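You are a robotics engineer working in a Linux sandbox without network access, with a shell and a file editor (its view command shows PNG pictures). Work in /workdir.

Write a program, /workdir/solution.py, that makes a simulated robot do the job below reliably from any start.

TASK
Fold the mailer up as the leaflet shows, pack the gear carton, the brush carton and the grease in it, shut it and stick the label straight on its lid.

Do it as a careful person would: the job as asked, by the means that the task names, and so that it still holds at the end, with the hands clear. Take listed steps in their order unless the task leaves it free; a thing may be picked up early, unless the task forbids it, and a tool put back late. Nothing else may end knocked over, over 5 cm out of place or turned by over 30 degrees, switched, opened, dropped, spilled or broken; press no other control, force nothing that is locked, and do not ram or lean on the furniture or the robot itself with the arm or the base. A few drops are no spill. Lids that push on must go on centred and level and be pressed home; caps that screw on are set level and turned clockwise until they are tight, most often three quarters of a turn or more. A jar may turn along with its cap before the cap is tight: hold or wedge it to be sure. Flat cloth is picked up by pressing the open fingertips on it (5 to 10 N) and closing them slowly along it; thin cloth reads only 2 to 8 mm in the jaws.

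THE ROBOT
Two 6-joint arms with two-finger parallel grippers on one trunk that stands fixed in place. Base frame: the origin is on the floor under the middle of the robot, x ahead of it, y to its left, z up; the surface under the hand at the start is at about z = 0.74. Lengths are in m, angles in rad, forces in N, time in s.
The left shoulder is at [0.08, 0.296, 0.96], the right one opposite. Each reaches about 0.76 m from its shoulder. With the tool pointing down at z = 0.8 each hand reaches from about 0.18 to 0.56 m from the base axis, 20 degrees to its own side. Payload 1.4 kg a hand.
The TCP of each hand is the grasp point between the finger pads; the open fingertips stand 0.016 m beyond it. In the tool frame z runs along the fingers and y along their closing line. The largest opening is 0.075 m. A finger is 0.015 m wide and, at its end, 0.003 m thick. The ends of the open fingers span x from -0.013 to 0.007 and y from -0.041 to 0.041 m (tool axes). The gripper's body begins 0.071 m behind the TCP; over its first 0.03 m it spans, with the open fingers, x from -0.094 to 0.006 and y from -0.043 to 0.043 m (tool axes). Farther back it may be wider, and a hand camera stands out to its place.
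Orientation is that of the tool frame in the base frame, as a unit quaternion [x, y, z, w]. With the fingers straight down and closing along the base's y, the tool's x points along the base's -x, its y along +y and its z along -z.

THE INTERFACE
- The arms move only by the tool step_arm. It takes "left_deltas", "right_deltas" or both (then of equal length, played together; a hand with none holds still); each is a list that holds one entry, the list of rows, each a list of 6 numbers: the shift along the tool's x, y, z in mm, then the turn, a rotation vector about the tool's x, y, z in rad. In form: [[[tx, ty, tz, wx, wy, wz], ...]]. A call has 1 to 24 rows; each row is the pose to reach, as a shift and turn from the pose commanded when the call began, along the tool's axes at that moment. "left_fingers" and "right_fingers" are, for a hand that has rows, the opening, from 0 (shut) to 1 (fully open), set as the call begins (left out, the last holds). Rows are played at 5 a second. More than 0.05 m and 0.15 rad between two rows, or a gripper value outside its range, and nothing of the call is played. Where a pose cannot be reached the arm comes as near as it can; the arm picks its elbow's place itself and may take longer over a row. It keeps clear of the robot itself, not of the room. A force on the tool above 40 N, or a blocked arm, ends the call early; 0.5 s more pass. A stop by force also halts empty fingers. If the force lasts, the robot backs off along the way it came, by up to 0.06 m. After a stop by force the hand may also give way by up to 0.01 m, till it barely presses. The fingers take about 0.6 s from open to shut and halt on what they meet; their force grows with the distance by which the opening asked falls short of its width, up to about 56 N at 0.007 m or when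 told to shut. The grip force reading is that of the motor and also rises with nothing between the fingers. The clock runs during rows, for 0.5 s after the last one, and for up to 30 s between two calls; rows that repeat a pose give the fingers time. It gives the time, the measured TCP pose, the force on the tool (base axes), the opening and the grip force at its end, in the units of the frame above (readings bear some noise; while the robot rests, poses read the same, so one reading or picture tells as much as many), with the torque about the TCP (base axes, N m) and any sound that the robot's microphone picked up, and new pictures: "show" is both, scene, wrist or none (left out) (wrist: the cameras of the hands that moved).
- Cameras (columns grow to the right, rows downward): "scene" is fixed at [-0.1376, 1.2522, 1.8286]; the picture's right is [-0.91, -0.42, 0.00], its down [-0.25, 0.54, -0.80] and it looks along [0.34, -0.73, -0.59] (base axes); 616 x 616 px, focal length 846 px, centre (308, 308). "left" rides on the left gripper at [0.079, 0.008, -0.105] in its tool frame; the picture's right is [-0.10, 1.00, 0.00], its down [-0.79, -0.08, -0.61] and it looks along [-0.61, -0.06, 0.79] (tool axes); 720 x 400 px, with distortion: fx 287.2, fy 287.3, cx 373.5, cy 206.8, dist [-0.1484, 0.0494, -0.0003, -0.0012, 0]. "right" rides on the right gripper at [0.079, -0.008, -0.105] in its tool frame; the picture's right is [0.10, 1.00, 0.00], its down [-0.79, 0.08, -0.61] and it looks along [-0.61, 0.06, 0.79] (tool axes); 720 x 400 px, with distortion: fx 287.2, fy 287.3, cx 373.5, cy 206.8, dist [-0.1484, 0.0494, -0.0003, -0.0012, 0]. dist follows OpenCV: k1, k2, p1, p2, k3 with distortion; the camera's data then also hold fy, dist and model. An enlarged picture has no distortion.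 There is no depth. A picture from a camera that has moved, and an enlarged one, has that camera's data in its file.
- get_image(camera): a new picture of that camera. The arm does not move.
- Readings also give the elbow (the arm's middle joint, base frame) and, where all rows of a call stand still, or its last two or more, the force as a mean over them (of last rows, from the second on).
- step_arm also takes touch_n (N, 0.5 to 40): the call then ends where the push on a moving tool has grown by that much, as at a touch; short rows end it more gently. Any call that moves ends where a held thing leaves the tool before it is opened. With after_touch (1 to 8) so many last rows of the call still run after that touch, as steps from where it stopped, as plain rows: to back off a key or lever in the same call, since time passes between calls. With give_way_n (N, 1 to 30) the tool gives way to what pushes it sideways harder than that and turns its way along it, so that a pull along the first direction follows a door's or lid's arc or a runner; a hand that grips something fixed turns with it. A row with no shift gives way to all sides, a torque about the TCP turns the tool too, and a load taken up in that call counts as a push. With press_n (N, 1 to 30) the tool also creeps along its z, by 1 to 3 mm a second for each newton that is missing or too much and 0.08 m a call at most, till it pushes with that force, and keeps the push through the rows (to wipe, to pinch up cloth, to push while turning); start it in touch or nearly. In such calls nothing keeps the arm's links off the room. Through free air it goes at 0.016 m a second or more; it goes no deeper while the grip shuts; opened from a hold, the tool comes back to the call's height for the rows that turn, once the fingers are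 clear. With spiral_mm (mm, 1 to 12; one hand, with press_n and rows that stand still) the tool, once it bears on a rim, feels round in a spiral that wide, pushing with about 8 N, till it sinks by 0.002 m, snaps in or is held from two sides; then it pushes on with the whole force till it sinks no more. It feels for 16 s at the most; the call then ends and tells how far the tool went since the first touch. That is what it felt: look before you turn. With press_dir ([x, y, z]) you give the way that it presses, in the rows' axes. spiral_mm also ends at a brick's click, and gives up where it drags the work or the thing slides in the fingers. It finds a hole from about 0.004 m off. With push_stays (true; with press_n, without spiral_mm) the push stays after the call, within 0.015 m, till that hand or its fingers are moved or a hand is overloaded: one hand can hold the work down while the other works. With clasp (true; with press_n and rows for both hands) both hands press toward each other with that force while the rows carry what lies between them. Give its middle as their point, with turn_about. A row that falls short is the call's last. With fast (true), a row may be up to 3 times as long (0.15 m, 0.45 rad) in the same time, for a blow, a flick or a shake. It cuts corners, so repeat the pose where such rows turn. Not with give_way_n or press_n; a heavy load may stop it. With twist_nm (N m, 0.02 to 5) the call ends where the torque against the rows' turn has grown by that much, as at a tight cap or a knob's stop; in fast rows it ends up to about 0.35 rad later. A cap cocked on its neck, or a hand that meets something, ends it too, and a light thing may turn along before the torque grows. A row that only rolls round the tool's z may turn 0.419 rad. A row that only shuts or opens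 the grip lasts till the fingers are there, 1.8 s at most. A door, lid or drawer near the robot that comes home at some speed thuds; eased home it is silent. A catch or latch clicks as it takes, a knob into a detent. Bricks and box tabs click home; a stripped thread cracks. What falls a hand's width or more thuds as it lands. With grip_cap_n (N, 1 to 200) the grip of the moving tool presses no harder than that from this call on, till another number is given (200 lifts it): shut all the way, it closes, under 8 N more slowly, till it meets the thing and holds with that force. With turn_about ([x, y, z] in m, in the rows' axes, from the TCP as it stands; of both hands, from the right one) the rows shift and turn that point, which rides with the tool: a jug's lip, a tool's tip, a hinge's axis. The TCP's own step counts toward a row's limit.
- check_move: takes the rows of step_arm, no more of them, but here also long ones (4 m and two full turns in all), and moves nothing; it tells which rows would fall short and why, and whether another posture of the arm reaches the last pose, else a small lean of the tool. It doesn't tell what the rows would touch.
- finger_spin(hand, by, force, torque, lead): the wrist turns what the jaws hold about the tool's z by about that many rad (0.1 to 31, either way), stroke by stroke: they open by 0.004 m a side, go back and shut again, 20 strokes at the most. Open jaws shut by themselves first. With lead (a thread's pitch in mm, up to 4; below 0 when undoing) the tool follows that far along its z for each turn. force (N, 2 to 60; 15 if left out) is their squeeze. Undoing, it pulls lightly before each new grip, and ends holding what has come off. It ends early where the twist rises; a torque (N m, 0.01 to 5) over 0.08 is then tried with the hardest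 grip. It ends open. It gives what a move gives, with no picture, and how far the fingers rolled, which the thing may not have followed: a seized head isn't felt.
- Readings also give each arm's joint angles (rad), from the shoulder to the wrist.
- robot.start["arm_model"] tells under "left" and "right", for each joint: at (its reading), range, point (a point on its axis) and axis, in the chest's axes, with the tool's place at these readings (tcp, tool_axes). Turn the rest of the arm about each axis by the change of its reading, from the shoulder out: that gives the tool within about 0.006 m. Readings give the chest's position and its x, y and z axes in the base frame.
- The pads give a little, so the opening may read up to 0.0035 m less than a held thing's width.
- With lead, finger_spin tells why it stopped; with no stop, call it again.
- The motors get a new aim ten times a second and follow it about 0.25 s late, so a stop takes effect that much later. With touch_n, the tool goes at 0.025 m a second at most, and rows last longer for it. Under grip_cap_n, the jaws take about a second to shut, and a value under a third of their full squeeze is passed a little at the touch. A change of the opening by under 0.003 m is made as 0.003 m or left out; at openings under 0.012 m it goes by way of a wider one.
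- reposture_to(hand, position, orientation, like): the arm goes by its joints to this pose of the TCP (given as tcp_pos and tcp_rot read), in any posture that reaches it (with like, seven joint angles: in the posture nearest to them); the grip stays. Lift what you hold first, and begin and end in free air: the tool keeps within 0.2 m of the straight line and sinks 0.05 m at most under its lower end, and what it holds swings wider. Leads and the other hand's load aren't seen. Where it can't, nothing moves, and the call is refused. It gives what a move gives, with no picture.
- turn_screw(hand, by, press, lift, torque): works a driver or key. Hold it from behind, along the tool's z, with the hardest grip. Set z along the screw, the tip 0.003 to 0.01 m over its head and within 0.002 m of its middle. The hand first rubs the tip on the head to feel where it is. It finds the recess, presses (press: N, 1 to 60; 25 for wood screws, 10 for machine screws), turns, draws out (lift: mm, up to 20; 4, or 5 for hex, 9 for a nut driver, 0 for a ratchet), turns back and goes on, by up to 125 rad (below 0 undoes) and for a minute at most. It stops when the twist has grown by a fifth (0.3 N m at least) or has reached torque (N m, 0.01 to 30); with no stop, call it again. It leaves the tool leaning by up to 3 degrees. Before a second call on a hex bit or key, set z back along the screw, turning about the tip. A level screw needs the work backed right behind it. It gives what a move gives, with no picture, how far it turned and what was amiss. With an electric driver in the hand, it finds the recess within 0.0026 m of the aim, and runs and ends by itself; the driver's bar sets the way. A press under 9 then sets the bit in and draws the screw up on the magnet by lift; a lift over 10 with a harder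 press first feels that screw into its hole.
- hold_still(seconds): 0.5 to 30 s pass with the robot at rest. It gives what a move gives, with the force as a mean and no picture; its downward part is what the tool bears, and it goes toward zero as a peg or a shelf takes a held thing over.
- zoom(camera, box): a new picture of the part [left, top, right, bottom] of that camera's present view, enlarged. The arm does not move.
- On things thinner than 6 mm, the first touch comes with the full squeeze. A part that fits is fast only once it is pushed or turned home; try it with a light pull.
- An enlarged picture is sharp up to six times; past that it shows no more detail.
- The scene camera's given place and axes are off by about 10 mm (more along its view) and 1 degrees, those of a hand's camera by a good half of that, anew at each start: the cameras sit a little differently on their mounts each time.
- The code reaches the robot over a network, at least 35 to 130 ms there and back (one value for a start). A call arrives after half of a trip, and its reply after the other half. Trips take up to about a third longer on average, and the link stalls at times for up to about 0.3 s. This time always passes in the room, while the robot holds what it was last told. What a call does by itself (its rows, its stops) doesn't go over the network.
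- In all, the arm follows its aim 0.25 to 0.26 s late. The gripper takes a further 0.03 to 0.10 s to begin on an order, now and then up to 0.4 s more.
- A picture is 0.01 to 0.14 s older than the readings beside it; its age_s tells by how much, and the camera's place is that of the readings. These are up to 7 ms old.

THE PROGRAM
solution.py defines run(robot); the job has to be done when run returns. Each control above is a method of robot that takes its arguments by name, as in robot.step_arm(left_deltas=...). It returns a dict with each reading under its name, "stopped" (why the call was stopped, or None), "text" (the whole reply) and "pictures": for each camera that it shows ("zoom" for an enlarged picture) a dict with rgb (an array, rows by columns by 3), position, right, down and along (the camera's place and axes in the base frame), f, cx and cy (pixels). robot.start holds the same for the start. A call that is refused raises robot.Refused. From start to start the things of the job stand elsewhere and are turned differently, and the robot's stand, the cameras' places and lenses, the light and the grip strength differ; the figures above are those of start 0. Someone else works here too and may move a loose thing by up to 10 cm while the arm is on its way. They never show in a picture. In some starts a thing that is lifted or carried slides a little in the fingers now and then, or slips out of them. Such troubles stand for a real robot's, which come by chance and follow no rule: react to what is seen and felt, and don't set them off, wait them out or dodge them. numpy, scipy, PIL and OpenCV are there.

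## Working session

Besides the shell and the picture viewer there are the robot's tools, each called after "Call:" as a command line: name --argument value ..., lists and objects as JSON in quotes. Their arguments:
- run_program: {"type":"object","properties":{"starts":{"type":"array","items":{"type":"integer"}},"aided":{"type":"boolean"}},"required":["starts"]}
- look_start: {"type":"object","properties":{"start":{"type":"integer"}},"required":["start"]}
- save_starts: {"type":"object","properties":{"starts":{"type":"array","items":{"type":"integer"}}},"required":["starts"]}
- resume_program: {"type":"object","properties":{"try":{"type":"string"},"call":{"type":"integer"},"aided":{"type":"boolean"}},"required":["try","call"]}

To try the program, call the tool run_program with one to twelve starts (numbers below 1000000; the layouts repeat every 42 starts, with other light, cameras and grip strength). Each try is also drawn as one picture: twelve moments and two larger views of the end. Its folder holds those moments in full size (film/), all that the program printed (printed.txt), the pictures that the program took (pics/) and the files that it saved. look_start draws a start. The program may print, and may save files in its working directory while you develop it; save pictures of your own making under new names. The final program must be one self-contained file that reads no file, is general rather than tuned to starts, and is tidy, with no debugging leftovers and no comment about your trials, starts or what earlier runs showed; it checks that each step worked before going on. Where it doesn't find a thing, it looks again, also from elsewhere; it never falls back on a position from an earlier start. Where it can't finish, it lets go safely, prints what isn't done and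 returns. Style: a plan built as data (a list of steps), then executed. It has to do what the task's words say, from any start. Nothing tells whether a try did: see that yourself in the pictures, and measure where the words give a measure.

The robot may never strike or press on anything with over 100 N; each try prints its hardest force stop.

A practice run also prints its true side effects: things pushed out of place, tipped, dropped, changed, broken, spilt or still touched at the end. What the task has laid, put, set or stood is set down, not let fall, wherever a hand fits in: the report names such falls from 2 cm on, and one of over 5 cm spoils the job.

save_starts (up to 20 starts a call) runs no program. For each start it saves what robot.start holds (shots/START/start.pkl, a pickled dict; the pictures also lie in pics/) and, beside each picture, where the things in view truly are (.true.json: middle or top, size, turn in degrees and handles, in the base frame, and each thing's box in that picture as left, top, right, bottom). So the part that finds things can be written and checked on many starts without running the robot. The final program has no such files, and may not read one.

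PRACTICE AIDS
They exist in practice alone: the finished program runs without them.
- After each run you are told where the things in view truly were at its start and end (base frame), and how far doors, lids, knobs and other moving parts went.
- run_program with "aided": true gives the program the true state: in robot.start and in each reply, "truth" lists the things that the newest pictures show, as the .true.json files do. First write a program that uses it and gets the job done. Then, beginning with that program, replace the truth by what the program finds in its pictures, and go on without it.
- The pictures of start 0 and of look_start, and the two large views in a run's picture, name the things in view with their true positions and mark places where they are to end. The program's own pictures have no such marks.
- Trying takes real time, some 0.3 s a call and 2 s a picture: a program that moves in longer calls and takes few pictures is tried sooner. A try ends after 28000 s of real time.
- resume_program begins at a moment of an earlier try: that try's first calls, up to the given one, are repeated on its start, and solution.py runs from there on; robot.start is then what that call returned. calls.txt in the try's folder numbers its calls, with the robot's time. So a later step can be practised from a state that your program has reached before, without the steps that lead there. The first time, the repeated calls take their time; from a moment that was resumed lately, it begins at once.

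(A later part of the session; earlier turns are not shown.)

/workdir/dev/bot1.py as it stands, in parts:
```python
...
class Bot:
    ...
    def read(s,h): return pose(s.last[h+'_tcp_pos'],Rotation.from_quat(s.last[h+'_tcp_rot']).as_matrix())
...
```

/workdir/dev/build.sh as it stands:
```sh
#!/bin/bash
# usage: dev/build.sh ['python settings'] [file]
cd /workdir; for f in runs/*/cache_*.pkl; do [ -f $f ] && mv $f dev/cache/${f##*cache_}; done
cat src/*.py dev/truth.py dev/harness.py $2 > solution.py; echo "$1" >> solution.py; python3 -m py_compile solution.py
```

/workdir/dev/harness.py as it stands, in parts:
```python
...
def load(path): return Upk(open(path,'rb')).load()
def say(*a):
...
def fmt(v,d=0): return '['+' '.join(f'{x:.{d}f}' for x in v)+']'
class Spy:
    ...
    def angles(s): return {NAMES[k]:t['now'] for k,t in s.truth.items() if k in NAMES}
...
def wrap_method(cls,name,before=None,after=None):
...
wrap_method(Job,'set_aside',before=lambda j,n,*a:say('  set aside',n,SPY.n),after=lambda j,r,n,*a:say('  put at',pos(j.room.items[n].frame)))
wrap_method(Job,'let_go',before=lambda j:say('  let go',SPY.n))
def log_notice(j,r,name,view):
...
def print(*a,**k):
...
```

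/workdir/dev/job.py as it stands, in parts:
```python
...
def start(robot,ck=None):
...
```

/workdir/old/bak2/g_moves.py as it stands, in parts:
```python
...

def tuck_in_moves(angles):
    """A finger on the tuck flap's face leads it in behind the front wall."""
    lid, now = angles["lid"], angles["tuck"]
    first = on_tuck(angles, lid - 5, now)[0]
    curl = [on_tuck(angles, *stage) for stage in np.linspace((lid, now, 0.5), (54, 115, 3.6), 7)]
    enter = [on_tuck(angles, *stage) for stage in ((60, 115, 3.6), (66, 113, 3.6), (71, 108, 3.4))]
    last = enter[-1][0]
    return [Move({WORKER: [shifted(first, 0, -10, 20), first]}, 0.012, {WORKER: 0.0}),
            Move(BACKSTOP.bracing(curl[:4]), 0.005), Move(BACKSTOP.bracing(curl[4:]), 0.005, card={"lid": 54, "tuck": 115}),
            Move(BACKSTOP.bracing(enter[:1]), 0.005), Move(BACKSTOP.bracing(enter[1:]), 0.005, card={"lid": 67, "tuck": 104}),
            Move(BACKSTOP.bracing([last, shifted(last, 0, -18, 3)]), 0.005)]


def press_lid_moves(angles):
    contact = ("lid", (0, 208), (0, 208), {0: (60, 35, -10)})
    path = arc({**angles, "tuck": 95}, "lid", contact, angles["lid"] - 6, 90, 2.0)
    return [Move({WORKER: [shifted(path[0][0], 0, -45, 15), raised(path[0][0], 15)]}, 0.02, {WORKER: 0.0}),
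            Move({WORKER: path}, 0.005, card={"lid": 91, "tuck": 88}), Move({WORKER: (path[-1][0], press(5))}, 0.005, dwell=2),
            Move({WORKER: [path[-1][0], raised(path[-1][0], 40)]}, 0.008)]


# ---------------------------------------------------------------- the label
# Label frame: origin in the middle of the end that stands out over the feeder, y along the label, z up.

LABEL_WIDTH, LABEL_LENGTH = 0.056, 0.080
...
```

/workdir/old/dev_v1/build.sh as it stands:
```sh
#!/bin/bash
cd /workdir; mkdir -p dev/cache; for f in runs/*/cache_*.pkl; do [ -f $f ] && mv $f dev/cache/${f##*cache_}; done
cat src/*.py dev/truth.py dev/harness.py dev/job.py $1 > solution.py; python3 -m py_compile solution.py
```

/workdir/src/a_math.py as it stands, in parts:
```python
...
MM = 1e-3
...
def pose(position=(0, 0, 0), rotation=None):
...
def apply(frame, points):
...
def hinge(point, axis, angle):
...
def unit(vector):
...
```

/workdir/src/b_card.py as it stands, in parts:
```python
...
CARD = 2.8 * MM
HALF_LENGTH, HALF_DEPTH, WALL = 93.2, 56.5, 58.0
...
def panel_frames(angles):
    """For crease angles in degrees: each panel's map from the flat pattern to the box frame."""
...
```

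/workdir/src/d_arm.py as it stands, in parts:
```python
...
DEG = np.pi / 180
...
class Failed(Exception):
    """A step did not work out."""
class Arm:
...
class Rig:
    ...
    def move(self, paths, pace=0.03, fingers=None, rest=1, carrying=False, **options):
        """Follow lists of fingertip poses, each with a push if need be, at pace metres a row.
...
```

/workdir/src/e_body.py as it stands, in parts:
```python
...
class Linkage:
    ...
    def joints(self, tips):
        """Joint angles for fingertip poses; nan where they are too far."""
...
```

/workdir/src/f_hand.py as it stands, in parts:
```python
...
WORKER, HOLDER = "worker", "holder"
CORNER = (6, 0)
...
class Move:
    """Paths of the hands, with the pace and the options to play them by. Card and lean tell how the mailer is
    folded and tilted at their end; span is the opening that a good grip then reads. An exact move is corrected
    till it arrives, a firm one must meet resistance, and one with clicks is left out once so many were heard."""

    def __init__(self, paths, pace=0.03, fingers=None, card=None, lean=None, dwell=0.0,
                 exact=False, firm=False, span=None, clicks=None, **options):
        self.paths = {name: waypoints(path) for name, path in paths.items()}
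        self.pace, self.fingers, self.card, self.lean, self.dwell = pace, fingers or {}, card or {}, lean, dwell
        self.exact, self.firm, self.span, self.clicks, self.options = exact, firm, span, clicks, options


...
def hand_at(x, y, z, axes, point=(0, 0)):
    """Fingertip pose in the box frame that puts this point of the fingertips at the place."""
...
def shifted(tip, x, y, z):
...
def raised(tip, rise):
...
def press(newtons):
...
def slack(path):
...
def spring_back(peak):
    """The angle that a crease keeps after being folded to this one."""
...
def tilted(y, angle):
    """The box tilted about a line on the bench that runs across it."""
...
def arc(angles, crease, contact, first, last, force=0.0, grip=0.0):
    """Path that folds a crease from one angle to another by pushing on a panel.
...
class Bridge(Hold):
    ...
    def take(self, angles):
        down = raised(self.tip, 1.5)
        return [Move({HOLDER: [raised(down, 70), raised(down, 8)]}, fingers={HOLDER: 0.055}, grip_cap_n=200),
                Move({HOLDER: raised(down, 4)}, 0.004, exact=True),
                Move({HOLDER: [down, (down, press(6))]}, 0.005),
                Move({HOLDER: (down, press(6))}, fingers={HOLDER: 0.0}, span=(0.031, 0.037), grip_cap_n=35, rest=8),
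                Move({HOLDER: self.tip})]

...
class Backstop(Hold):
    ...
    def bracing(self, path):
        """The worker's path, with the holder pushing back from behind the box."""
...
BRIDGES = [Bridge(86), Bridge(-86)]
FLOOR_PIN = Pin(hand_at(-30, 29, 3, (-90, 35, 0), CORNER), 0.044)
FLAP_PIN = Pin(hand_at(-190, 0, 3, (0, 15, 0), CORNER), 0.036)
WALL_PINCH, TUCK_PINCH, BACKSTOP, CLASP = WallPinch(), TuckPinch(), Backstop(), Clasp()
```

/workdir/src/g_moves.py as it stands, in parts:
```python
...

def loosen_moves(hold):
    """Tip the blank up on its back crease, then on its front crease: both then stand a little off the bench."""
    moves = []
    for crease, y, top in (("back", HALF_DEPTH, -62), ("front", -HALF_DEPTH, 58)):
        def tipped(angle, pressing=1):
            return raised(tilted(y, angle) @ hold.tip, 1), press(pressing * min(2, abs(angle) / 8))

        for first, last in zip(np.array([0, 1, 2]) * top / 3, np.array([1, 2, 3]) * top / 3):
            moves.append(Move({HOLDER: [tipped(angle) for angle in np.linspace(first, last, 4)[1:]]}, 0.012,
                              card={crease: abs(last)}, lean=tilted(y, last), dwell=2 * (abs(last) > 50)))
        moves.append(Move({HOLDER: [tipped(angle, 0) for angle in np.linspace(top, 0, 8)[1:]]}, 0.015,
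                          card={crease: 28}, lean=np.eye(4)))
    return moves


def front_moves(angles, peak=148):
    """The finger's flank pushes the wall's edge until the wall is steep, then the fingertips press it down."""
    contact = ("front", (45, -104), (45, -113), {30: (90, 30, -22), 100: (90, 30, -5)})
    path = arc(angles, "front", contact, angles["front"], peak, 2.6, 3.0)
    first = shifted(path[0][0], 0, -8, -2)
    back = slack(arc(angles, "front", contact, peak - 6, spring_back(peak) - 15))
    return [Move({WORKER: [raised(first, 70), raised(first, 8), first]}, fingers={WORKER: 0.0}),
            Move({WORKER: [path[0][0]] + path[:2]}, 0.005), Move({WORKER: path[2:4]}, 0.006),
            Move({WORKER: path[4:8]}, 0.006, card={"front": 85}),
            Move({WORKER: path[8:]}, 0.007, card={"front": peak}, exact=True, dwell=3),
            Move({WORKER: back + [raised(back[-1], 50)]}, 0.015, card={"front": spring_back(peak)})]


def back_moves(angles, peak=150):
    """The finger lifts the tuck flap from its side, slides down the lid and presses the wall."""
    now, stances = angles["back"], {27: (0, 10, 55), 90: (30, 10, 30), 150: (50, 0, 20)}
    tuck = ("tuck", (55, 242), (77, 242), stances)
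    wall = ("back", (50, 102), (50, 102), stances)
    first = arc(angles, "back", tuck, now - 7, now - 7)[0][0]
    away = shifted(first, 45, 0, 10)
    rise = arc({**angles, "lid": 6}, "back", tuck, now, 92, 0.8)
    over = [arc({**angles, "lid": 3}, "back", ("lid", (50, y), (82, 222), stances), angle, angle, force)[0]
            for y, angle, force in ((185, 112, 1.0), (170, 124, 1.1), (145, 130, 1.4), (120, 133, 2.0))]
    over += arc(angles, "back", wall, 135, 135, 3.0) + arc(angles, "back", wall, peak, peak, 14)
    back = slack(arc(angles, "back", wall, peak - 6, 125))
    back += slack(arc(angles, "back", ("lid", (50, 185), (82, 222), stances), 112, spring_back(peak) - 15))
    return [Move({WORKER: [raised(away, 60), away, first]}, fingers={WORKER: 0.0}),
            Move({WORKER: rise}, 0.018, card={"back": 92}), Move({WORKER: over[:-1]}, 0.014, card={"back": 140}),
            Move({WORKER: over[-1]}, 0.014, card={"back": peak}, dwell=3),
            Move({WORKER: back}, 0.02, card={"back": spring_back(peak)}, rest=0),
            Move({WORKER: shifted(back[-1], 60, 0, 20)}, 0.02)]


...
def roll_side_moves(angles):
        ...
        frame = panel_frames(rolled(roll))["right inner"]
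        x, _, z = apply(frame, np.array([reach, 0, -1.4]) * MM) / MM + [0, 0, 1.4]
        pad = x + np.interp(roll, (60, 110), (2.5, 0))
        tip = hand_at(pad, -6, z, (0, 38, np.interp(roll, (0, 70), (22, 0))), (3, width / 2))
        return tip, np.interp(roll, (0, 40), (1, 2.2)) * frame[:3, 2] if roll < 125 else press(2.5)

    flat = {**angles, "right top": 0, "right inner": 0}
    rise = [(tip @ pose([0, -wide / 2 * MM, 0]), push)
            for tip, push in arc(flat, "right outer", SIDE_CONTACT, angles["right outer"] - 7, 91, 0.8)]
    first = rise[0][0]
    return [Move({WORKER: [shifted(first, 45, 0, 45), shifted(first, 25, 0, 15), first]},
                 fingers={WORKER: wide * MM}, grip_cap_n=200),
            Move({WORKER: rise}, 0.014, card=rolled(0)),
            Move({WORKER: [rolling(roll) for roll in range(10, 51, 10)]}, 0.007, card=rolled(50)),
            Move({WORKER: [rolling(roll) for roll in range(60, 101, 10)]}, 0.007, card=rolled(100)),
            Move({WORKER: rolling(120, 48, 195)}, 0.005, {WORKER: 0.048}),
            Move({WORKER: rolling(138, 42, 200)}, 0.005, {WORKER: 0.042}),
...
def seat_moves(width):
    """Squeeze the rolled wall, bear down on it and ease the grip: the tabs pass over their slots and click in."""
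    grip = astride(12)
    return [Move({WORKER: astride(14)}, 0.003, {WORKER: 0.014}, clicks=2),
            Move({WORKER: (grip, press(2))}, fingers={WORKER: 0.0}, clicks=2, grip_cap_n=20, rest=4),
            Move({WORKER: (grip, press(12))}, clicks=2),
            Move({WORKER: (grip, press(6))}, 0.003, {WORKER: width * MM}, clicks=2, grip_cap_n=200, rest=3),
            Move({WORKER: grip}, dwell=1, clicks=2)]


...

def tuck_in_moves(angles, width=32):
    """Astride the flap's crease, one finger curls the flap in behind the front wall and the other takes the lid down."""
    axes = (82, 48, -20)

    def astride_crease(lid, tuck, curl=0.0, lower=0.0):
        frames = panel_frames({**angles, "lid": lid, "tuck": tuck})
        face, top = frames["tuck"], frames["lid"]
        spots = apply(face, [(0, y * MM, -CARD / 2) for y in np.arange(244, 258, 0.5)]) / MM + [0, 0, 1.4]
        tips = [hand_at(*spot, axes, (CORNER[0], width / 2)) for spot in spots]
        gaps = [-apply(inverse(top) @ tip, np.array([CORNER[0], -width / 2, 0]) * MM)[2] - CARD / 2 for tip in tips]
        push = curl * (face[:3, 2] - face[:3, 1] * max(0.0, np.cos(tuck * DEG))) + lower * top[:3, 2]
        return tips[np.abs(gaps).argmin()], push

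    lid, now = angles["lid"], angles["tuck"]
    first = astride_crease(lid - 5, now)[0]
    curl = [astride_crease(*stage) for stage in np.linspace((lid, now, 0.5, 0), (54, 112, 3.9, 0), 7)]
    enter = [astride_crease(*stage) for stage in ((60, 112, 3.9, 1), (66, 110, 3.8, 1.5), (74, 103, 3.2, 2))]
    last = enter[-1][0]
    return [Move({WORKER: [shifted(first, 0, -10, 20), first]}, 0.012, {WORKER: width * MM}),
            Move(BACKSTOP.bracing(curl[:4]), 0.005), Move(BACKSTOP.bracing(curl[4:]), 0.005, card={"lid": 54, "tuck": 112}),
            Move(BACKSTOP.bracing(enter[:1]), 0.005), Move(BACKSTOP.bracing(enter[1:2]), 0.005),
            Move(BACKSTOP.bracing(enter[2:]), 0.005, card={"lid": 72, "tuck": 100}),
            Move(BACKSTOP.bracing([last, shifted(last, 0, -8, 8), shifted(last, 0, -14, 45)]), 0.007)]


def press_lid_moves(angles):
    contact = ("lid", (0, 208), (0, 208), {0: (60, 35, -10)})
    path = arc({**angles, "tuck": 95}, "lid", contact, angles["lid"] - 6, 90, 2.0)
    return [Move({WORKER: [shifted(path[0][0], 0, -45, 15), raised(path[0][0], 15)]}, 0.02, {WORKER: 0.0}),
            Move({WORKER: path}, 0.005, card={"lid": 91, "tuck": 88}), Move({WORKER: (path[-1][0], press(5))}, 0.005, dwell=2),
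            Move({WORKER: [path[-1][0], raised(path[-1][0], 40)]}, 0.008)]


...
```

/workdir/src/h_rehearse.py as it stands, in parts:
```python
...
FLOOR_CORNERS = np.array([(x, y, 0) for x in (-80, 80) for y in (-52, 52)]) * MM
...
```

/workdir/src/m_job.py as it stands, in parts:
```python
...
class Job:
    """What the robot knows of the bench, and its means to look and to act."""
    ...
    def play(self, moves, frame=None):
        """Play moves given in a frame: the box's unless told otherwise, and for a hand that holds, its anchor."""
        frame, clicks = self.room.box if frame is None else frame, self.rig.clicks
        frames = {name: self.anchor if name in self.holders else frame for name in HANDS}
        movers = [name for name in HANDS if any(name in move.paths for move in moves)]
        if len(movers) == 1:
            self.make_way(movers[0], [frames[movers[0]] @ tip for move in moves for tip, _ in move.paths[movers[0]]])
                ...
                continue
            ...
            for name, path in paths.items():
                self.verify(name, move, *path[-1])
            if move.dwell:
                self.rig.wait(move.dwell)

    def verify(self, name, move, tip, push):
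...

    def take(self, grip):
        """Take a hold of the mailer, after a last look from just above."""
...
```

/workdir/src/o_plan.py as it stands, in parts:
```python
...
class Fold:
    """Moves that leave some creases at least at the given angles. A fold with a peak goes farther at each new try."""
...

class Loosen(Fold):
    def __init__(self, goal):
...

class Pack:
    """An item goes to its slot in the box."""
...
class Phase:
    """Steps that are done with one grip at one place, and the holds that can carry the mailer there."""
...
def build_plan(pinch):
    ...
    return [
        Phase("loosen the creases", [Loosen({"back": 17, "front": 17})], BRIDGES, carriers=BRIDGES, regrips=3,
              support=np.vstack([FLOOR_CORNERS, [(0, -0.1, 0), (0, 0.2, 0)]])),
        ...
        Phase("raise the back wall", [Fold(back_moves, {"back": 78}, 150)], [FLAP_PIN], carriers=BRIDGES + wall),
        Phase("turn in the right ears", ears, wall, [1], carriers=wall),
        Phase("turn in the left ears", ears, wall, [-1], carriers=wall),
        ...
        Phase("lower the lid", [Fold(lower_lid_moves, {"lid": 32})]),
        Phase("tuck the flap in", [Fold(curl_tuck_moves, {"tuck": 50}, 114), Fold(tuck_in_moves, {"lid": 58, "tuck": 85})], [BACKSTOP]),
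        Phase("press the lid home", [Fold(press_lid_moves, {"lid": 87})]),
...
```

```bash
cd /workdir; python3 - <<'E'
import re
p='src/g_moves.py'; s=open(p).read()
a=s.index('def tuck_in_moves'); b=s.index('def press_lid_moves')
s=s[:a]+'''def tuck_in_moves(angles):
    """One finger curls the flap and leads it in behind the front wall, while the other takes the lid down."""
    def leading(y, z, width):
        return hand_at(-4, y, z, (85, 48, -20), (CORNER[0], width / 2))

    def curling(lid, tuck, force=0.0):
        face = panel_frames({**angles, "lid": lid, "tuck": tuck})["tuck"]
        _, y, z = apply(face, [0, 0.265, -CARD / 2]) / MM
        return leading(y, z + 1.4, 56), force * (face[:3, 2] - face[:3, 1] * max(0.0, np.cos(tuck * DEG)))

    lid, now = angles["lid"], angles["tuck"]
    first = curling(lid - 5, now)[0]
    curl = [curling(*stage) for stage in np.linspace((lid, now, 0.3), (50, 80, 1.0), 3)]
    curl += [curling(*stage) for stage in np.linspace((51, 90, 1.6), (53, 110, 2.6), 3)]
    moves = [Move({WORKER: [shifted(first, 0, -10, 20), first]}, 0.012, {WORKER: 0.056}),
             Move(BACKSTOP.bracing(curl[:3]), 0.005), Move(BACKSTOP.bracing(curl[3:]), 0.005, card={"lid": 53, "tuck": 110})]
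    for y, z, width, forth, down in ((-45, 73, 52, 2.2, 1.5), (-46, 67, 47, 1.5, 2.5), (-48, 64, 42, 1.2, 3)):
        last = leading(y, z, width)
        moves.append(Move(BACKSTOP.bracing((last, np.array([0, forth, -down]))), 0.003, {WORKER: width * MM}))
    return moves + [Move(BACKSTOP.bracing([shifted(last, 0, -10, 3), shifted(last, 0, -16, 15), shifted(last, 0, -20, 55)]),
                         0.006, card={"lid": 70, "tuck": 100})]


'''+s[b:]
open(p,'w').write(s)
E
dev/build.sh "CK='/workdir/runs/059_start0/ck_842.pkl'; SETBACKS=[1]; STOP_AT='stick'; REAL_LIMIT=600"
```

```text
(no output)
```

Call:
resume_program --try "059_start0" --call 842 --aided true

```text
start 0: the program ran to its end; ended at 1766 s after 39 calls; force stops 0; side effects: none; picture: runs/062_start0/film.png
truly, at the start (base frame, m): mailer middle [0.377, 0.004, 0.741], turned -104.0 degrees; gear carton middle [0.301, 0.287, 0.75], turned -97.0 degrees; mailer inside top [0.381, 0.003, 0.743], turned -104.0 degrees; brush carton middle [0.638, 0.302, 0.749], turned 142.0 degrees; grease middle [0.419, 0.329, 0.75], turned 54.0 degrees; label middle [0.46, -0.302, 0.815], turned -61.0 degrees; mailer right outer wall middle [0.347, -0.114, 0.741], turned to -0.0 degrees (shut 90.0, open 0.0); mailer right front ear middle [0.267, -0.086, 0.741], turned to -0.0 degrees (shut 90.0, open 0.0); mailer right wall top middle [0.339, -0.146, 0.741], turned to 0.0 degrees (shut 90.0, open 0.0); mailer right inner wall middle [0.331, -0.177, 0.741], turned to 0.0 degrees (shut 90.0, open 0.0); mailer left front ear middle [0.323, 0.136, 0.741], turned to -0.0 degrees (shut 90.0, open 0.0); mailer right back ear middle [0.43, -0.127, 0.741], turned to 0.0 degrees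 (shut 90.0, open 0.0); mailer front wall middle [0.294, 0.025, 0.741], turned to 0.0 degrees (shut 90.0, open 0.0); mailer left inner wall middle [0.423, 0.185, 0.741], turned to 0.0 degrees (shut 90.0, open 0.0); mailer left wall top middle [0.415, 0.155, 0.741], turned to 0.0 degrees (shut 90.0, open 0.0); mailer back wall middle [0.46, -0.017, 0.741], turned to -0.0 degrees (shut 90.0, open 0.0)
truly, at the end (base frame, m): mailer middle [0.358, 0.021, 0.741], turned -81.0 degrees; label middle [0.46, -0.302, 0.815], turned -61.0 degrees; mailer lid middle [0.359, 0.021, 0.797], turned to 91.2 degrees (shut 90.0, open 0.0); mailer front wall middle [0.302, 0.012, 0.77], turned to 89.2 degrees (shut 90.0, open 0.0); mailer tuck flap middle [0.305, 0.012, 0.769], turned to 88.3 degrees (shut 90.0, open 0.0); mailer left wall top middle [0.345, 0.11, 0.8], turned to 81.3 degrees (shut 90.0, open 0.0); mailer left lid wing middle [0.346, 0.102, 0.776], turned to 89.0 degrees (shut 90.0, open 0.0); mailer left front ear middle [0.313, 0.105, 0.77], turned to 89.5 degrees (shut 90.0, open 0.0); mailer left inner wall middle [0.345, 0.106, 0.772], turned to 97.9 degrees (shut 90.0, open 0.0); mailer left outer wall middle [0.344, 0.113, 0.771], turned to 89.6 degrees (shut 90.0, open 0.0); mailer right wall top middle [0.372, -0.069, 0.8], turned to 80.9 degrees (shut 90.0, open 0.0); mailer back wall middle [0.413, 0.029, 0.771], turned to 91.2 degrees (shut 90.0, open 0.0); mailer right lid wing middle [0.371, -0.061, 0.776], turned to 89.0 degrees (shut 90.0, open 0.0); mailer right front ear middle [0.34, -0.073, 0.77], turned to 89.5 degrees (shut 90.0, open 0.0); mailer right inner wall middle [0.371, -0.065, 0.772], turned to 98.3 degrees (shut 90.0, open 0.0);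 mailer right outer wall middle [0.372, -0.072, 0.771], turned to 89.6 degrees (shut 90.0, open 0.0)
truly, parts that move: mailer right outer wall turns from 90 (shut) to 0 (open) degrees: -0 at the start, -0 to 89.6 on the way, 89.6 at the end; mailer right front ear turns from 90 (shut) to 0 (open) degrees: -0 at the start, -0 to 89.5 on the way, 89.5 at the end; mailer right wall top turns from 90 (shut) to 0 (open) degrees: 0 at the start, 0 to 80.9 on the way, 80.9 at the end; mailer right inner wall turns from 90 (shut) to 0 (open) degrees: 0 at the start, 0 to 98.5 on the way, 98.3 at the end; mailer left front ear turns from 90 (shut) to 0 (open) degrees: -0 at the start, -0 to 89.5 on the way, 89.5 at the end; mailer right back ear turns from 90 (shut) to 0 (open) degrees: 0 at the start, 0 to 89.5 on the way, 89.5 at the end; mailer front wall turns from 90 (shut) to 0 (open) degrees: 0 at the start, 0 to 90.4 on the way, 89.2 at the end; mailer left inner wall turns from 90 (shut) to 0 (open) degrees: 0 at the start, 0 to 98 on the way, 97.9 at the end
```

```bash
cd /workdir; cat runs/062_start0/log.txt | cut -c1-200 | tail -32
```

```text
     . 850 R [-1 87 31] m[1 -3 -1] F[0 -2 0] w42.0  box[0.2 -1.1 -0.4]
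     . 851 L [11 -45 75] m[3 0 4] F[-0 2 0] w0.0 tuck=115 lid=42 lfe=90 box[0.1 -2.1 -0.3]
     . 851 R [-1 85 33] m[1 -1 -3] F[-0 -3 -1] w42.0  box[0.1 -2.1 -0.3]
     . 853 L [13 -89 165] m[1 -0 1] F[0 0 0] w0.0 tuck=63 lid=40 box[0.3 -2.1 0.1]
     . 853 R [-0 87 32] m[0 -2 -2] F[-0 -0 -0] w42.2  box[0.3 -2.1 0.1]
   measure [855, 856, 857] [353 20 8] moved[0.3 -2.1 0.1] tuck=63
  do tuck_in_moves  L-1 Backstop try 0 857
     . 859 L [4 -27 154] m[2 2 3] F[1 0 -0] w56.3 rbe=90 box[0.0 0.0 -0.0]
     . 860 L [7 -34 116] m[-1 -2 1] F[-2 -1 2] w56.3 tuck=70 lid=55 box[-0.2 0.1 -0.2]
     . 860 R [-1 88 33] m[1 -2 -3] F[-0 -1 -1] w42.2  box[-0.2 0.1 -0.2]
     . 861 L [6 -21 97] m[-0 1 2] F[-1 2 1] w56.5 tuck=104 lid=58 box[-0.2 0.0 -0.4]
     . 861 R [-2 88 33] m[2 -1 -3] F[-0 -3 -0] w42.0  box[-0.2 0.0 -0.4]
     . 862 L [7 -26 84] m[-1 4 2] F[-0 2 -1] w51.7 lid=65 box[-0.2 0.0 -0.4]
     . 862 R [-2 88 33] m[2 -1 -3] F[-0 -2 -0] w42.0  box[-0.2 0.0 -0.4]
     . 863 L [7 -29 78] m[-1 3 1] F[-0 2 -3] w47.3 lid=70 box[-0.2 0.0 -0.4]
     . 863 R [-1 88 33] m[1 -1 -3] F[-0 -2 -0] w42.0  box[-0.2 0.0 -0.4]
   !! 864 stopped in row 2 (left hand): the held thing left the tool; the commanded pose is now the 
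     . 866 L [11 -28 80] m[-4 -1 -5] F[-0 1 -4] w40.9 tuck=107 box[2.2 2.7 0.6]
     . 866 R [-2 91 34] m[2 -4 -4] F[-0 -2 -0] w42.2  box[2.2 2.7 0.6]
     . 867 L [6 -49 130] m[1 -0 1] F[-1 -0 1] w40.3 tuck=103 box[1.9 1.7 0.6]
     . 867 R [-1 90 33] m[1 -4 -3] F[-0 -0 -1] w42.2  box[1.9 1.7 0.6]
   measure [869, 870, 871] [355 18 8] moved[1.8 1.8 0.6] lid=69 tuck=103
## press the lid home | call 871 t 1746 pics 8 cpu 2 real 62
     . 872 R [149 99 118] m[1 -1 2] F[0 0 0] w42.2  box[-0.4 0.0 0.4]
  do press_lid_moves  L-1 - try 0 872
     . 874 L [-2 -27 120] m[2 1 1] F[-0 -0 0] w0.0 lo=90 box[-0.1 -0.0 0.0]
     . 875 L [-2 -37 61] m[2 -1 1] F[0 -0 -2] w0.0 tuck=89 lid=90 lw=89 rw=89 box[-0.1 -0.0 0.0]
     . 876 L [-2 -38 60] m[2 -0 3] F[-0 -1 -3] w0.0 rfe=90 box[-0.1 -0.0 0.0]
     . 878 L [-0 -37 102] m[0 -1 1] F[-1 -1 1] w0.0  box[-0.2 -0.0 0.1]
   measure [880, 881] [355 18 8] moved[-0.1 -0.0 0.0] lid=91 tuck=88
## stick the label on | call 881 t 1766 pics 10 cpu 3 real 80
## end call 881 t 1766 pics 10 cpu 3 real 80
```

```bash
cd /workdir; cat dev/dry.py; cat src/i_route.py; python3 - <<'E'
import pickle,numpy as np
s=pickle.load(open('shots/10/start.pkl','rb')); print(np.round(s['arm_model']['right']['range'],2))
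E
tail -5 runs/060_start10/calls.txt; cat runs/060_start10/log.txt
```

```text
"""kinematic dry run: python3 dev/dry.py START"""
import os,sys; os.environ['OMP_NUM_THREADS']='1'; os.environ['OPENBLAS_NUM_THREADS']='1'
N=int(sys.argv[1]); os.makedirs(f'/tmp/dry/{N}',exist_ok=True); os.chdir(f'/tmp/dry/{N}')
if os.path.exists('log.txt'): os.remove('log.txt')
exec(open('/workdir/dev/rooms.py').read())
exec(compile(open('/workdir/dev/harness.py').read(),'harness','exec'))
ROOM,BLANK,LABEL=true_room(N)
class Fake:
    class Refused(Exception): pass
    def __init__(s,n):
        s.start=pickle.load(open(f'/workdir/shots/{n}/start.pkl','rb'))
        s.r={k:v for k,v in s.start.items() if k!='pictures'}; s.r['text']=''; s.r['pictures']={}; s.r['stopped']=None
        s.arms={h:Arm(h,s.start) for h in HANDS}; s.T={h:a.read for h,a in s.arms.items()}; s.q={h:a.q for h,a in s.arms.items()}
    def step_arm(s,**k):
        for h in s.T:
            if h+'_deltas' in k:
                rows=np.array(k[h+'_deltas'][0]); assert len(rows)<=24; T0=s.T[h]
                for d in rows:
                    T=T0@nudge(d*[1e-3,1e-3,1e-3,1,1,1]); e=twist(inverse(s.T[h])@T)
                    assert np.linalg.norm(e[:3])<0.05 and np.linalg.norm(e[3:])<0.15,e
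                    s.T[h]=T; s.q[h],m=s.arms[h].chain.solve(T,s.q[h])
                    if m<0.02: say('   joint margin',h,m)
                a=JOB.rig.arms[h]; T=a.chain.forward(a.q_aim)[0]
                s.r[h+'_tcp_pos']=T[:3,3].tolist(); s.r[h+'_tcp_rot']=Rotation.from_matrix(T[:3,:3]).as_quat().tolist(); s.r[h+'_joint angles']=np.insert(a.q_aim,2,0).tolist()
                if h+'_fingers' in k: s.r[h+'_gripper_width']=k[h+'_fingers']*0.075
        s.r['t']+=len(rows)*0.2+0.6
        return dict(s.r)
    def hold_still(s,seconds): s.r['t']+=seconds; return dict(s.r)
    def get_image(s,camera): return dict(text='',pictures={camera:s.start['pictures'][camera]})
    def zoom(s,camera,box): return dict(text='',pictures={'zoom':s.start['pictures'][camera]})
DRY=1
def _get_ready(job):
    global JOB; JOB=job; r=job.room; r.box=BLANK; r.edge,r.leaflet,r.items,r.feeder,r.label=ROOM.edge,ROOM.leaflet,dict(ROOM.items),ROOM.feeder,LABEL
    for h in HANDS: job.park(h)
Job.notice=lambda j,n,v:True
Job.verify=lambda *a:None
def cp(job,item): job.look_at(PACKER,apply(job.room.box,_cuboid(160,100,20)),0.2,0.3); job.packed.add(item)
Job.check_packed=cp
Job.study_label=lambda j:None
if len(sys.argv)>2: exec(sys.argv[2])
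run(Fake(N))


# ---------------------------------------------------------------- where on the bench each phase is done
# The hands reach each fold only with the mailer at certain places, so it is carried about between the phases.

Grip = namedtuple("Grip", "cast hold")
Leg = namedtuple("Leg", "grip boxes rehearsal")
Stop = namedtuple("Stop", "legs grip box rehearsal")
SET_ASIDE_COST = 3.0


def after(angles, moves):
    """The crease angles that these moves leave."""
    for move in moves:
        angles = {**angles, **move.card}
    return angles


def rehearse(grip, steps, angles, support=FLOOR_CORNERS):
    """A rehearsal of taking a hold, doing these steps and letting go."""
    seen = grip.cast.angles(angles)
    moves = grip.hold.take(seen) if grip.hold else []
    for step in steps:
        moves += step.moves(after(seen, moves), grip.hold)
    moves += grip.hold.leave(after(seen, moves)) if grip.hold else []
    return Rehearsal(grip.cast.moves(moves), angles, support)


class Router:
    """Finds the cheapest way through the phases on a grid of places round the box's present one."""
    STRIDE = np.array([0.02, 0.02, 7.5 * DEG])

    def __init__(self, room, phases):
        self.room, self.phases, angles = room, phases, room.angles
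        here = np.r_[room.box[:2, 3], heading(room.box)]
        low = np.minimum(np.ceil(([0.24, -0.2] - here[:2]) / 0.02), 0).astype(int)
        high = np.maximum(np.floor(([0.58, 0.26] - here[:2]) / 0.02), 0).astype(int)
        cells = np.moveaxis(np.mgrid[low[0]:high[0] + 1, low[1]:high[1] + 1, :48], 0, -1)
        self.boxes, self.start = flat_poses(here + cells * self.STRIDE), (-low[0], -low[1], 0)
        self.layers, self.rehearsals, packed = [], [], set()
        for phase in phases:
            items = {name: item for name, item in room.items.items() if name not in packed}
            ways = {grip: rehearse(grip, phase.steps_left(grip, angles), angles, phase.support) for grip in phase.grips}
            carries = {grip: rehearse(grip, [], angles, FLOOR_CORNERS / 2) for grip in phase.carriers}
            self.rehearsals.append((ways, carries))
            self.layers.append([{grip: self.margins(rehearsal, items, phase.packs, angles) for grip, rehearsal in ways.items()},
                                {grip: self.margins(rehearsal, items, (), angles) for grip, rehearsal in carries.items()}])
            angles, packed = next(iter(ways.values())).end, packed | set(phase.packs)

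    def margins(self, rehearsal, items, packs, angles):
        """Maps of the margin to the room, and to each loose item."""
        boxes = self.boxes.reshape(-1, 4, 4)
        maps = {None: rehearsal.margins(self.room, boxes)}
        alive = maps[None] > 0
        for name, item in items.items():
            maps[name] = np.ones(len(boxes))
            if alive.any():
                maps[name][alive] = rehearsal.footprint_margins(item, boxes[alive])
                if name in packs:
                    picking = packing_margins(self.room, name, item.frame[None], boxes[alive], angles)[0]
                    maps[name][alive] = np.minimum(maps[name][alive], picking)
        return {name: values.reshape(self.boxes.shape[:3]) for name, values in maps.items()}

    @staticmethod
    def spread(value, toll):
        """From each cell, the least cost of carrying the box on to any cell and paying the value there."""
        cost = np.where(np.isfinite(toll), value + toll, np.inf)
        while True:
            less = np.minimum(cost, minimum_filter(cost, 3, mode=("nearest", "nearest", "wrap")) + toll)
            if (less == cost).all():
                return cost
            cost = less

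    def descend(self, cost, final, cell):
        cells = [cell]
        while cost[cells[-1]] < final[cells[-1]]:
            near = cells[-1] + np.mgrid[-1:2, -1:2, -1:2].reshape(3, -1).T
            near[:, 2] %= cost.shape[2]
            near = near[((near >= 0) & (near < cost.shape)).all(1)]
            cells.append(tuple(near[cost[tuple(near.T)].argmin()]))
        return cells

    def solve(self, aside):
        """Cost and stops of the best way, with these items out of it."""
        def cost_of(maps):
            return penalty(np.min([values for name, values in maps.items() if name not in aside], 0))

        value, trail = np.zeros(self.boxes.shape[:3]), []
        for phase, (ways, carries) in reversed(list(zip(self.phases, self.layers))):
            doing = {grip: 4 * cost_of(maps) for grip, maps in ways.items()}
            values, rounds = [value + np.min(list(doing.values()), 0)], []
            tolls = {grip: 0.02 + 0.3 * cost_of(maps) for grip, maps in carries.items()}
            for _ in range(phase.regrips if tolls else 0):
                costs = {grip: self.spread(values[-1], toll) for grip, toll in tolls.items()}
                totals = {grip: cost + 3 * tolls[grip] + (0.2 if grip in ways else grip.hold.effort) for grip, cost in costs.items()}
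                rounds.append((costs, totals))
                values.append(np.min([values[-1], *totals.values()], 0))
            trail.append((doing, values, rounds, tolls))
            value = values[-1]
        cell, stops = self.start, []
        if not np.isfinite(value[cell]):
            return np.inf, None
        for (doing, values, rounds, tolls), (ways, carries) in zip(reversed(trail), self.rehearsals):
            legs = []
            for before, (costs, totals) in reversed(list(zip(values, rounds))):
                grip = min(totals, key=lambda grip: totals[grip][cell])
                if totals[grip][cell] < before[cell]:
                    cells = self.descend(costs[grip], before + tolls[grip], cell)
                    legs.append(Leg(grip, np.array([self.boxes[cell] for cell in cells]), carries[grip]))
                    cell = cells[-1]
            grip = min(doing, key=lambda grip: doing[grip][cell])
            stops.append(Stop(legs, grip, self.boxes[cell], ways[grip]))
        return value[self.start], stops

    def best(self):
        """The stops, None if there is no way, and the items that have to be set aside for them."""
        names = tuple(self.room.items)
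        least, stops = self.solve(names)
        best = (least + SET_ASIDE_COST * len(names), stops, names)
        for count in range(len(names)):
            for aside in combinations(names, count):
                if least + SET_ASIDE_COST * count < best[0] - 0.5:
                    cost, stops = self.solve(aside)
                    best = min(best, (cost + SET_ASIDE_COST * count, stops, aside), key=lambda way: way[0])
        return best[1:]
[[-2.58  3.02]
 [-1.54  2.06]
 [ 0.    0.  ]
 [ 0.03  3.05]
 [-1.54  1.54]
 [ 0.03  3.11]
 [-2.06  2.06]]
48 99.1 s step_arm
49 102.7 s step_arm
50 102.7 s get_image
51 106.1 s step_arm
52 106.1 s get_image
!!!! Stopped because the right hand can't reach [0.55 0.01 0.85]. Not done: the whole job.
## end call 52 t 106 pics 24 cpu 6 real 175
```

```bash
cd /workdir; python3 - <<'E'
p='src/g_moves.py'; s=open(p).read()
a=s.index('def loosen_moves'); b=s.index('def front_moves')
s=s[:a]+'''def lift_front_moves(angles, peak=64):
    """The fingertips bear against the flat wall's edge and draw it up by friction."""
    def on_edge(angle, force=0.0):
        frame = panel_frames({**angles, "front": angle})["front"]
        x, y, z = apply(frame, [0.022, -0.1139, -CARD / 2]) / MM
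        return hand_at(x, y, z + 1.4, (90, 30, -5), (CORNER[0], -2.5)), force * frame[:3, 1]

    (edge, push), *path = [on_edge(angle, 4.0) for angle in np.linspace(angles["front"], peak, 8)]
    first = shifted(on_edge(0)[0], 0, -8, 0)
    back = slack([on_edge(angle) for angle in (peak, 45, 30)])
    return [Move({WORKER: [raised(first, 70), raised(first, 8)]}, fingers={WORKER: 0.0}),
            Move({WORKER: [first, (first, press(2.5)), (edge, press(2)), (edge, push + press(1.5))]}, 0.004),
            Move({WORKER: path[:2]}, 0.003), Move({WORKER: path[2:]}, 0.005, card={"front": peak}, dwell=1),
            Move({WORKER: back + [shifted(back[-1], 0, -12, 0), shifted(back[-1], 0, -15, 50)]}, 0.012,
                 card={"front": spring_back(peak)})]


'''+s[b:]
a=s.index('def back_moves')
s=s[:a]+'''BACK_STANCES = {27: (0, 10, 55), 90: (30, 10, 30), 150: (50, 0, 20)}
TUCK_CONTACT = ("tuck", (55, 242), (77, 242), BACK_STANCES)


def lift_back_moves(angles, peak=66):
    """The holder tips the blank sideways so that a finger gets under the tuck flap and lifts the wall by it.
    The floor, held by the front wall alone, follows a little."""
    def lifting(angle):
        tip, push = arc({**angles, "lid": angle / 10}, "back", TUCK_CONTACT, angle, angle, 0.5)[0]
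        return tilted(-HALF_DEPTH, max(0.4 * angle - 8, 0)) @ tip, push

    grip, lean = WALL_PINCH.tip, hinge(np.array([-HALF_LENGTH * MM, 0, -CARD / 2]), [0, 1, 0], -14 * DEG)
    under = hand_at(57, 242, 7, BACK_STANCES[27])
    away = shifted(under, 42, 0, 0)
    path = [lifting(angle) for angle in np.linspace(12, peak, 7)]
    back = slack([lifting(angle) for angle in np.linspace(peak, 15, 4)])
    return [Move({WORKER: [raised(away, 90), raised(away, 40)]}, fingers={WORKER: 0.0}),
            Move({HOLDER: [grip, lean @ grip]}, 0.004, lean=lean),
            Move({WORKER: [away, under]}, 0.01),
            Move({HOLDER: [lean @ grip, raised(grip, 2)], WORKER: [under, path[0]]}, 0.005, card={"back": 12}, lean=np.eye(4)),
            Move({HOLDER: (grip, press(8))}),
            Move({WORKER: path}, 0.018, card={"back": peak}, dwell=2),
            Move({WORKER: back + [shifted(back[-1], 50, 0, 15)]}, 0.025, card={"back": 26})]


'''+s[a:]
s=s.replace('''    now, stances = angles["back"], {27: (0, 10, 55), 90: (30, 10, 30), 150: (50, 0, 20)}
    tuck = ("tuck", (55, 242), (77, 242), stances)
    wall = ("back", (50, 102), (50, 102), stances)
    first = arc(angles, "back", tuck, now - 7, now - 7)[0][0]
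    away = shifted(first, 45, 0, 10)
    rise = arc({**angles, "lid": 6}, "back", tuck, now, 92, 0.8)
''','''    now, stances = angles["back"], BACK_STANCES
    wall = ("back", (50, 102), (50, 102), stances)
    first = arc(angles, "back", TUCK_CONTACT, now - 8, now - 8)[0][0]
    away = shifted(first, 45, 0, 3)
    rise = arc({**angles, "lid": 6}, "back", TUCK_CONTACT, now, 92, 0.8)
''')
s=s.replace('SIDE_CONTACT, angles["right outer"] - 7, 91, 0.8)]','SIDE_CONTACT, min(angles["right outer"], 55) - 7, 91, 0.8)]')
s=s.replace('fingers={WORKER: 0.0}, clicks=2, grip_cap_n=20, rest=4),','fingers={WORKER: 0.0}, span=(0.005, 0.018), clicks=2, grip_cap_n=20, rest=4),')
s=s.replace('def tuck_in_moves(angles):','def tuck_in_moves(angles, peak=116):')
s=s.replace('np.linspace((51, 90, 1.6), (53, 110, 2.6), 3)','np.linspace((51, 92, 1.6), (53, peak, 2.7), 3)')
a=s.index('    for y, z, width, forth, down in'); b=s.index('def press_lid_moves')
s=s[:a]+'''    for y, z, width, forth, down in ((-42, 73, 52, 2.4, 1.5), (-44, 66, 46, 1.6, 2.5)):
        last = leading(y + 0.6 * (peak - 116), z, width)
        moves.append(Move(BACKSTOP.bracing((last, np.array([0, forth, -down]))), 0.003, {WORKER: width * MM}))
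    return moves + [Move(BACKSTOP.bracing([shifted(last, 0, -12, 3), shifted(last, 0, -20, 15), shifted(last, 0, -24, 55)]),
                         0.006, card={"lid": 70, "tuck": 102})]


'''+s[b:]
s=s.replace('card={"lid": 53, "tuck": 110})','card={"lid": 53, "tuck": peak})')
open(p,'w').write(s)

p='src/o_plan.py'; s=open(p).read()
a=s.index('class Loosen'); b=s.index('class Pack')
s=s[:a]+s[b:]
a=s.index('        Phase("loosen the creases"'); b=s.index('        Phase("turn in the right ears"')
s=s[:a]+'''        Phase("raise the front wall", [Fold(lift_front_moves, {"front": 20}, 64), Fold(front_moves, {"front": 74}, 148)],
              [FLOOR_PIN], carriers=BRIDGES, regrips=3, support=np.vstack([FLOOR_CORNERS, [(0.02, -0.125, 0)]])),
        Phase("lift the back wall", [Fold(lift_back_moves, {"back": 16}, 66)], wall, carriers=wall, regrips=2),
        Phase("raise the back wall", [Fold(back_moves, {"back": 78}, 150)], [FLAP_PIN], carriers=wall),
'''+s[b:]
s=s.replace('Fold(tuck_in_moves, {"lid": 58, "tuck": 85})','Fold(tuck_in_moves, {"lid": 60, "tuck": 88}, 116)')
open(p,'w').write(s)

p='src/f_hand.py'; s=open(p).read()
s=s.replace('''    till it arrives, a firm one must meet resistance, and one with clicks is left out once so many were heard."""''','''    till it arrives, a firm one must meet resistance, and one with clicks is left out once so many were heard.
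    Taps are the offsets at which the fingertips then feel for the floor's slots."""''')
s=s.replace('exact=False, firm=False, span=None, clicks=None, **options):','exact=False, firm=False, span=None, clicks=None, taps=(), **options):')
s=s.replace('self.exact, self.firm, self.span, self.clicks, self.options = exact, firm, span, clicks, options','self.exact, self.firm, self.span, self.clicks, self.taps, self.options = exact, firm, span, clicks, taps, options')
s=s.replace('''                Move({HOLDER: raised(down, 4)}, 0.004, exact=True),
                Move({HOLDER: [down, (down, press(6))]}, 0.005),
                Move({HOLDER: (down, press(6))}, fingers={HOLDER: 0.0}, span=(0.031, 0.037), grip_cap_n=35, rest=8),''','''                Move({HOLDER: raised(down, 3)}, 0.004, taps=(-5, 0.7, 2.2, -0.8, 3.7, -2.3, 5.2, 1.4)),
                Move({HOLDER: (down, press(5))}, fingers={HOLDER: 0.0}, span=(0.031, 0.037), grip_cap_n=30, rest=8),''')
s=s.replace('fingers={HOLDER: 0.055}, grip_cap_n=200),\n                Move({HOLDER: raised(down, 3)}','fingers={HOLDER: 0.048}, grip_cap_n=200),\n                Move({HOLDER: raised(down, 3)}')
open(p,'w').write(s)

p='src/m_job.py'; s=open(p).read()
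s=s.replace('''                self.verify(name, move, *path[-1])
''','''                self.verify(name, move, *path[-1])
                if move.taps:
                    frames[name] = self.room.box = self.feel(name, path[-1][0], move.taps) @ frames[name]
''')
s=s.replace('''    def take(self, grip):''','''    def feel(self, name, over, offsets):
        """Tap the card at these offsets ahead of a pose till the fingertips sink into slots; returns the shift to there."""
        arm, heights = self.rig.arms[name], []
        for offset in offsets:
            shift = pose(-unit(over[:3, 0] * [1, 1, 0]) * offset * MM)
            down = raised(shift @ over, -3)
            self.rig.move({name: [shift @ over, shift @ over, down, (down, press(4))]}, 0.005, rest=2)
            heights.append(arm.tip[2, 3])
            if heights[-1] < np.median(heights[:-1] or heights) - 1 * MM:
                return shift
            self.rig.move({name: [down, shift @ over]}, 0.005, rest=0)
        raise Failed(f"the {name} hand doesn't find the slots")

    def take(self, grip):''')
open(p,'w').write(s)

p='dev/harness.py'; s=open(p).read()
s=s.replace("wrap_method(Job,'let_go'","wrap_method(Job,'feel',after=lambda j,r,*a:say('   felt',fmt(r[:3,3]*1e3,1),SPY.n))\n_jf=Arm.joints_for\ndef jf(s,tip,near):\n    q,m=_jf(s,tip,near)\n    if m<0.03: say('   reach',s.name,round(m,3),fmt(q,2),'near',fmt(near,2),'ideal',fmt(s.linkage.joints(tip[None])[0],2),'err',fmt(s.errors[:6],2))\n    return q,m\nArm.joints_for=jf\nwrap_method(Job,'let_go'")
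open(p,'w').write(s)
s=open('dev/dry.py').read()
s=s.replace("Job.verify=lambda *a:None","Job.verify=lambda *a:None; Job.feel=lambda *a:np.eye(4)")
open('dev/dry.py','w').write(s)
E
cat dev/rooms.py; (python3 dev/dry.py 0 "STOP_AT='turn in'" & python3 dev/dry.py 4 "STOP_AT='turn in'"; wait); cat /tmp/dry/0/log.txt /tmp/dry/4/log.txt | cut -c1-150
```

```text
exec(open('/workdir/dev/lib.py').read()); import time
LEAF=pickle.load(open('/workdir/dev/leaf.pkl','rb'))
SIZES={'gear carton':(0.056,0.04,0.02),'brush carton':(0.05,0.034,0.018),'grease':(0.042,0.042,0.02)}
def true_room(n):
    st=pickle.load(open(f'/workdir/shots/{n}/start.pkl','rb')); th=true_things(n); room=Room({h:Arm(h,st) for h in HANDS}); a,d,lo,hi,cnt,ea,ex=LEAF[n%42]
    if n%42==13: a,d=-2*DEG,0.655
    room.edge=ex if cnt>100 else 0.19 if d>0.63 else 0.14
    room.leaflet=Thing(flat_pose(0,0,a,BENCH)@pose([d+0.075,0.03,0]),(0.15,0.56,0.3))
    T=lambda t:flat_pose(*t['centre'][:2],t['yaw']*DEG,BENCH)
    room.items={k:Thing(T(th[k]),s) for k,s in SIZES.items()}
    l=th['label']; label=T(l)@pose([0,-0.04,0.0752]); room.feeder=Thing(T(l)@pose([0,0.0425,0]),(0.12,0.118,0.075))
    if 'label feeder' in th: assert np.abs(room.feeder.frame[:2,3]-th['label feeder']['centre'][:2]).max()<0.003,n
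    return room,true_box(th),label
edge 0.24 leaflet [755 30 90] [0.15 0.56 0.3 ] pinch Pinch(cast=Cast(worker='right', side=-1), slope=40, skew=0)
## raise the front wall | call 2 t 8 pics 0 cpu 1 real 0
  set aside gear carton 2
  put at [300 350 113]
  set aside brush carton 15
  put at [600 300 -157]
   route 23.5s from [377 4 -14]
        raise the front wall           L-1 Pin [377 4 -14] 17 
        lift the back wall             L-1 WallPinch [317 4 1] 29 ['L-1 WallPinch 4']
        raise the back wall            L-1 Pin [317 4 1] 23 
        turn in the right ears         R+1 WallPinch [377 44 -14] 24 ['R+1 WallPinch 4']
        turn in the left ears          L-1 WallPinch [417 24 23] 23 ['L-1 WallPinch 6']
        roll and lock the left wall    L-1 WallPinch [437 44 16] 21 ['L-1 WallPinch 2']
        roll and lock the right wall   R+1 WallPinch [357 164 31] 22 ['R+1 WallPinch 7']
        pack the three items           L-1 - [357 124 46] 27 ['L-1 WallPinch 3']
        turn in the lid's right wing   R+1 TuckPinch [357 24 8] 56 ['L-1 WallPinch 6']
        turn in the lid's left wing    L-1 TuckPinch [357 24 8] 31 
        lower the lid                  L-1 - [357 24 8] 33 
        tuck the flap in               L-1 Backstop [357 24 8] 38 
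        press the lid home             L-1 - [357 24 8] 43 
        stick the label on             R-1 - [397 -16 23] 35 ['L-1 Clasp 3']
  take L-1 Pin 27
  do lift_front_moves  L-1 Pin try 0 36
  do front_moves  L-1 Pin try 0 47
## lift the back wall | call 59 t 106 pics 10 cpu 26 real 26
  take L-1 WallPinch 59
  carry to [317 4 1] 70
  do lift_back_moves  L-1 WallPinch try 0 77
## raise the back wall | call 91 t 171 pics 18 cpu 27 real 26
  take L-1 Pin 91
  do back_moves  L-1 Pin try 0 102
## turn in the right ears | call 115 t 222 pics 23 cpu 28 real 27
## end call 115 t 222 pics 23 cpu 28 real 27
edge 0.291 leaflet [819 -56 84] [0.15 0.56 0.3 ] pinch Pinch(cast=Cast(worker='right', side=1), slope=40, skew=0)
## raise the front wall | call 2 t 7 pics 0 cpu 1 real 0
   route 21.7s from [416 16 18]
        raise the front wall           L-1 Pin [416 16 18] 25 
        lift the back wall             L-1 WallPinch [376 -24 3] 29 ['L-1 WallPinch 3']
        raise the back wall            L-1 Pin [376 -24 3] 34 
        turn in the right ears         R+1 WallPinch [396 -4 -19] 22 ['R+1 WallPinch 4']
        turn in the left ears          L-1 WallPinch [416 -84 11] 21 ['L-1 WallPinch 5']
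        roll and lock the left wall    L-1 WallPinch [416 -84 11] 23 
        roll and lock the right wall   R+1 WallPinch [376 -104 18] 23 ['R+1 WallPinch 3']
        pack the three items           L-1 - [376 -104 18] 19 
        turn in the lid's right wing   R+1 TuckPinch [376 -64 3] 29 ['L-1 WallPinch 3']
        turn in the lid's left wing    L-1 TuckPinch [376 -64 3] 25 
        lower the lid                  L-1 - [376 -64 3] 41 
        tuck the flap in               L-1 Backstop [376 -64 3] 35 
        press the lid home             L-1 - [376 -64 3] 41 
        stick the label on             R+1 - [376 -64 3] 37 
  take L-1 Pin 2
  do lift_front_moves  L-1 Pin try 0 11
  do front_moves  L-1 Pin try 0 23
## lift the back wall | call 35 t 68 pics 8 cpu 24 real 24
  take L-1 WallPinch 35
  carry to [376 -24 3] 45
  do lift_back_moves  L-1 WallPinch try 0 51
## raise the back wall | call 64 t 124 pics 16 cpu 25 real 25
  take L-1 Pin 64
  do back_moves  L-1 Pin try 0 75
## turn in the right ears | call 87 t 168 pics 21 cpu 25 real 25
## end call 87 t 168 pics 21 cpu 25 real 25
```

```bash
cd /workdir; dev/build.sh "CACHE=True; SETBACKS=[3]; REAL_LIMIT=2300"; ls dev/cache | wc -l; df -h /workdir | tail -1
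```

```text
11
/dev/vda        252G  3.4G   78G   5% /
```

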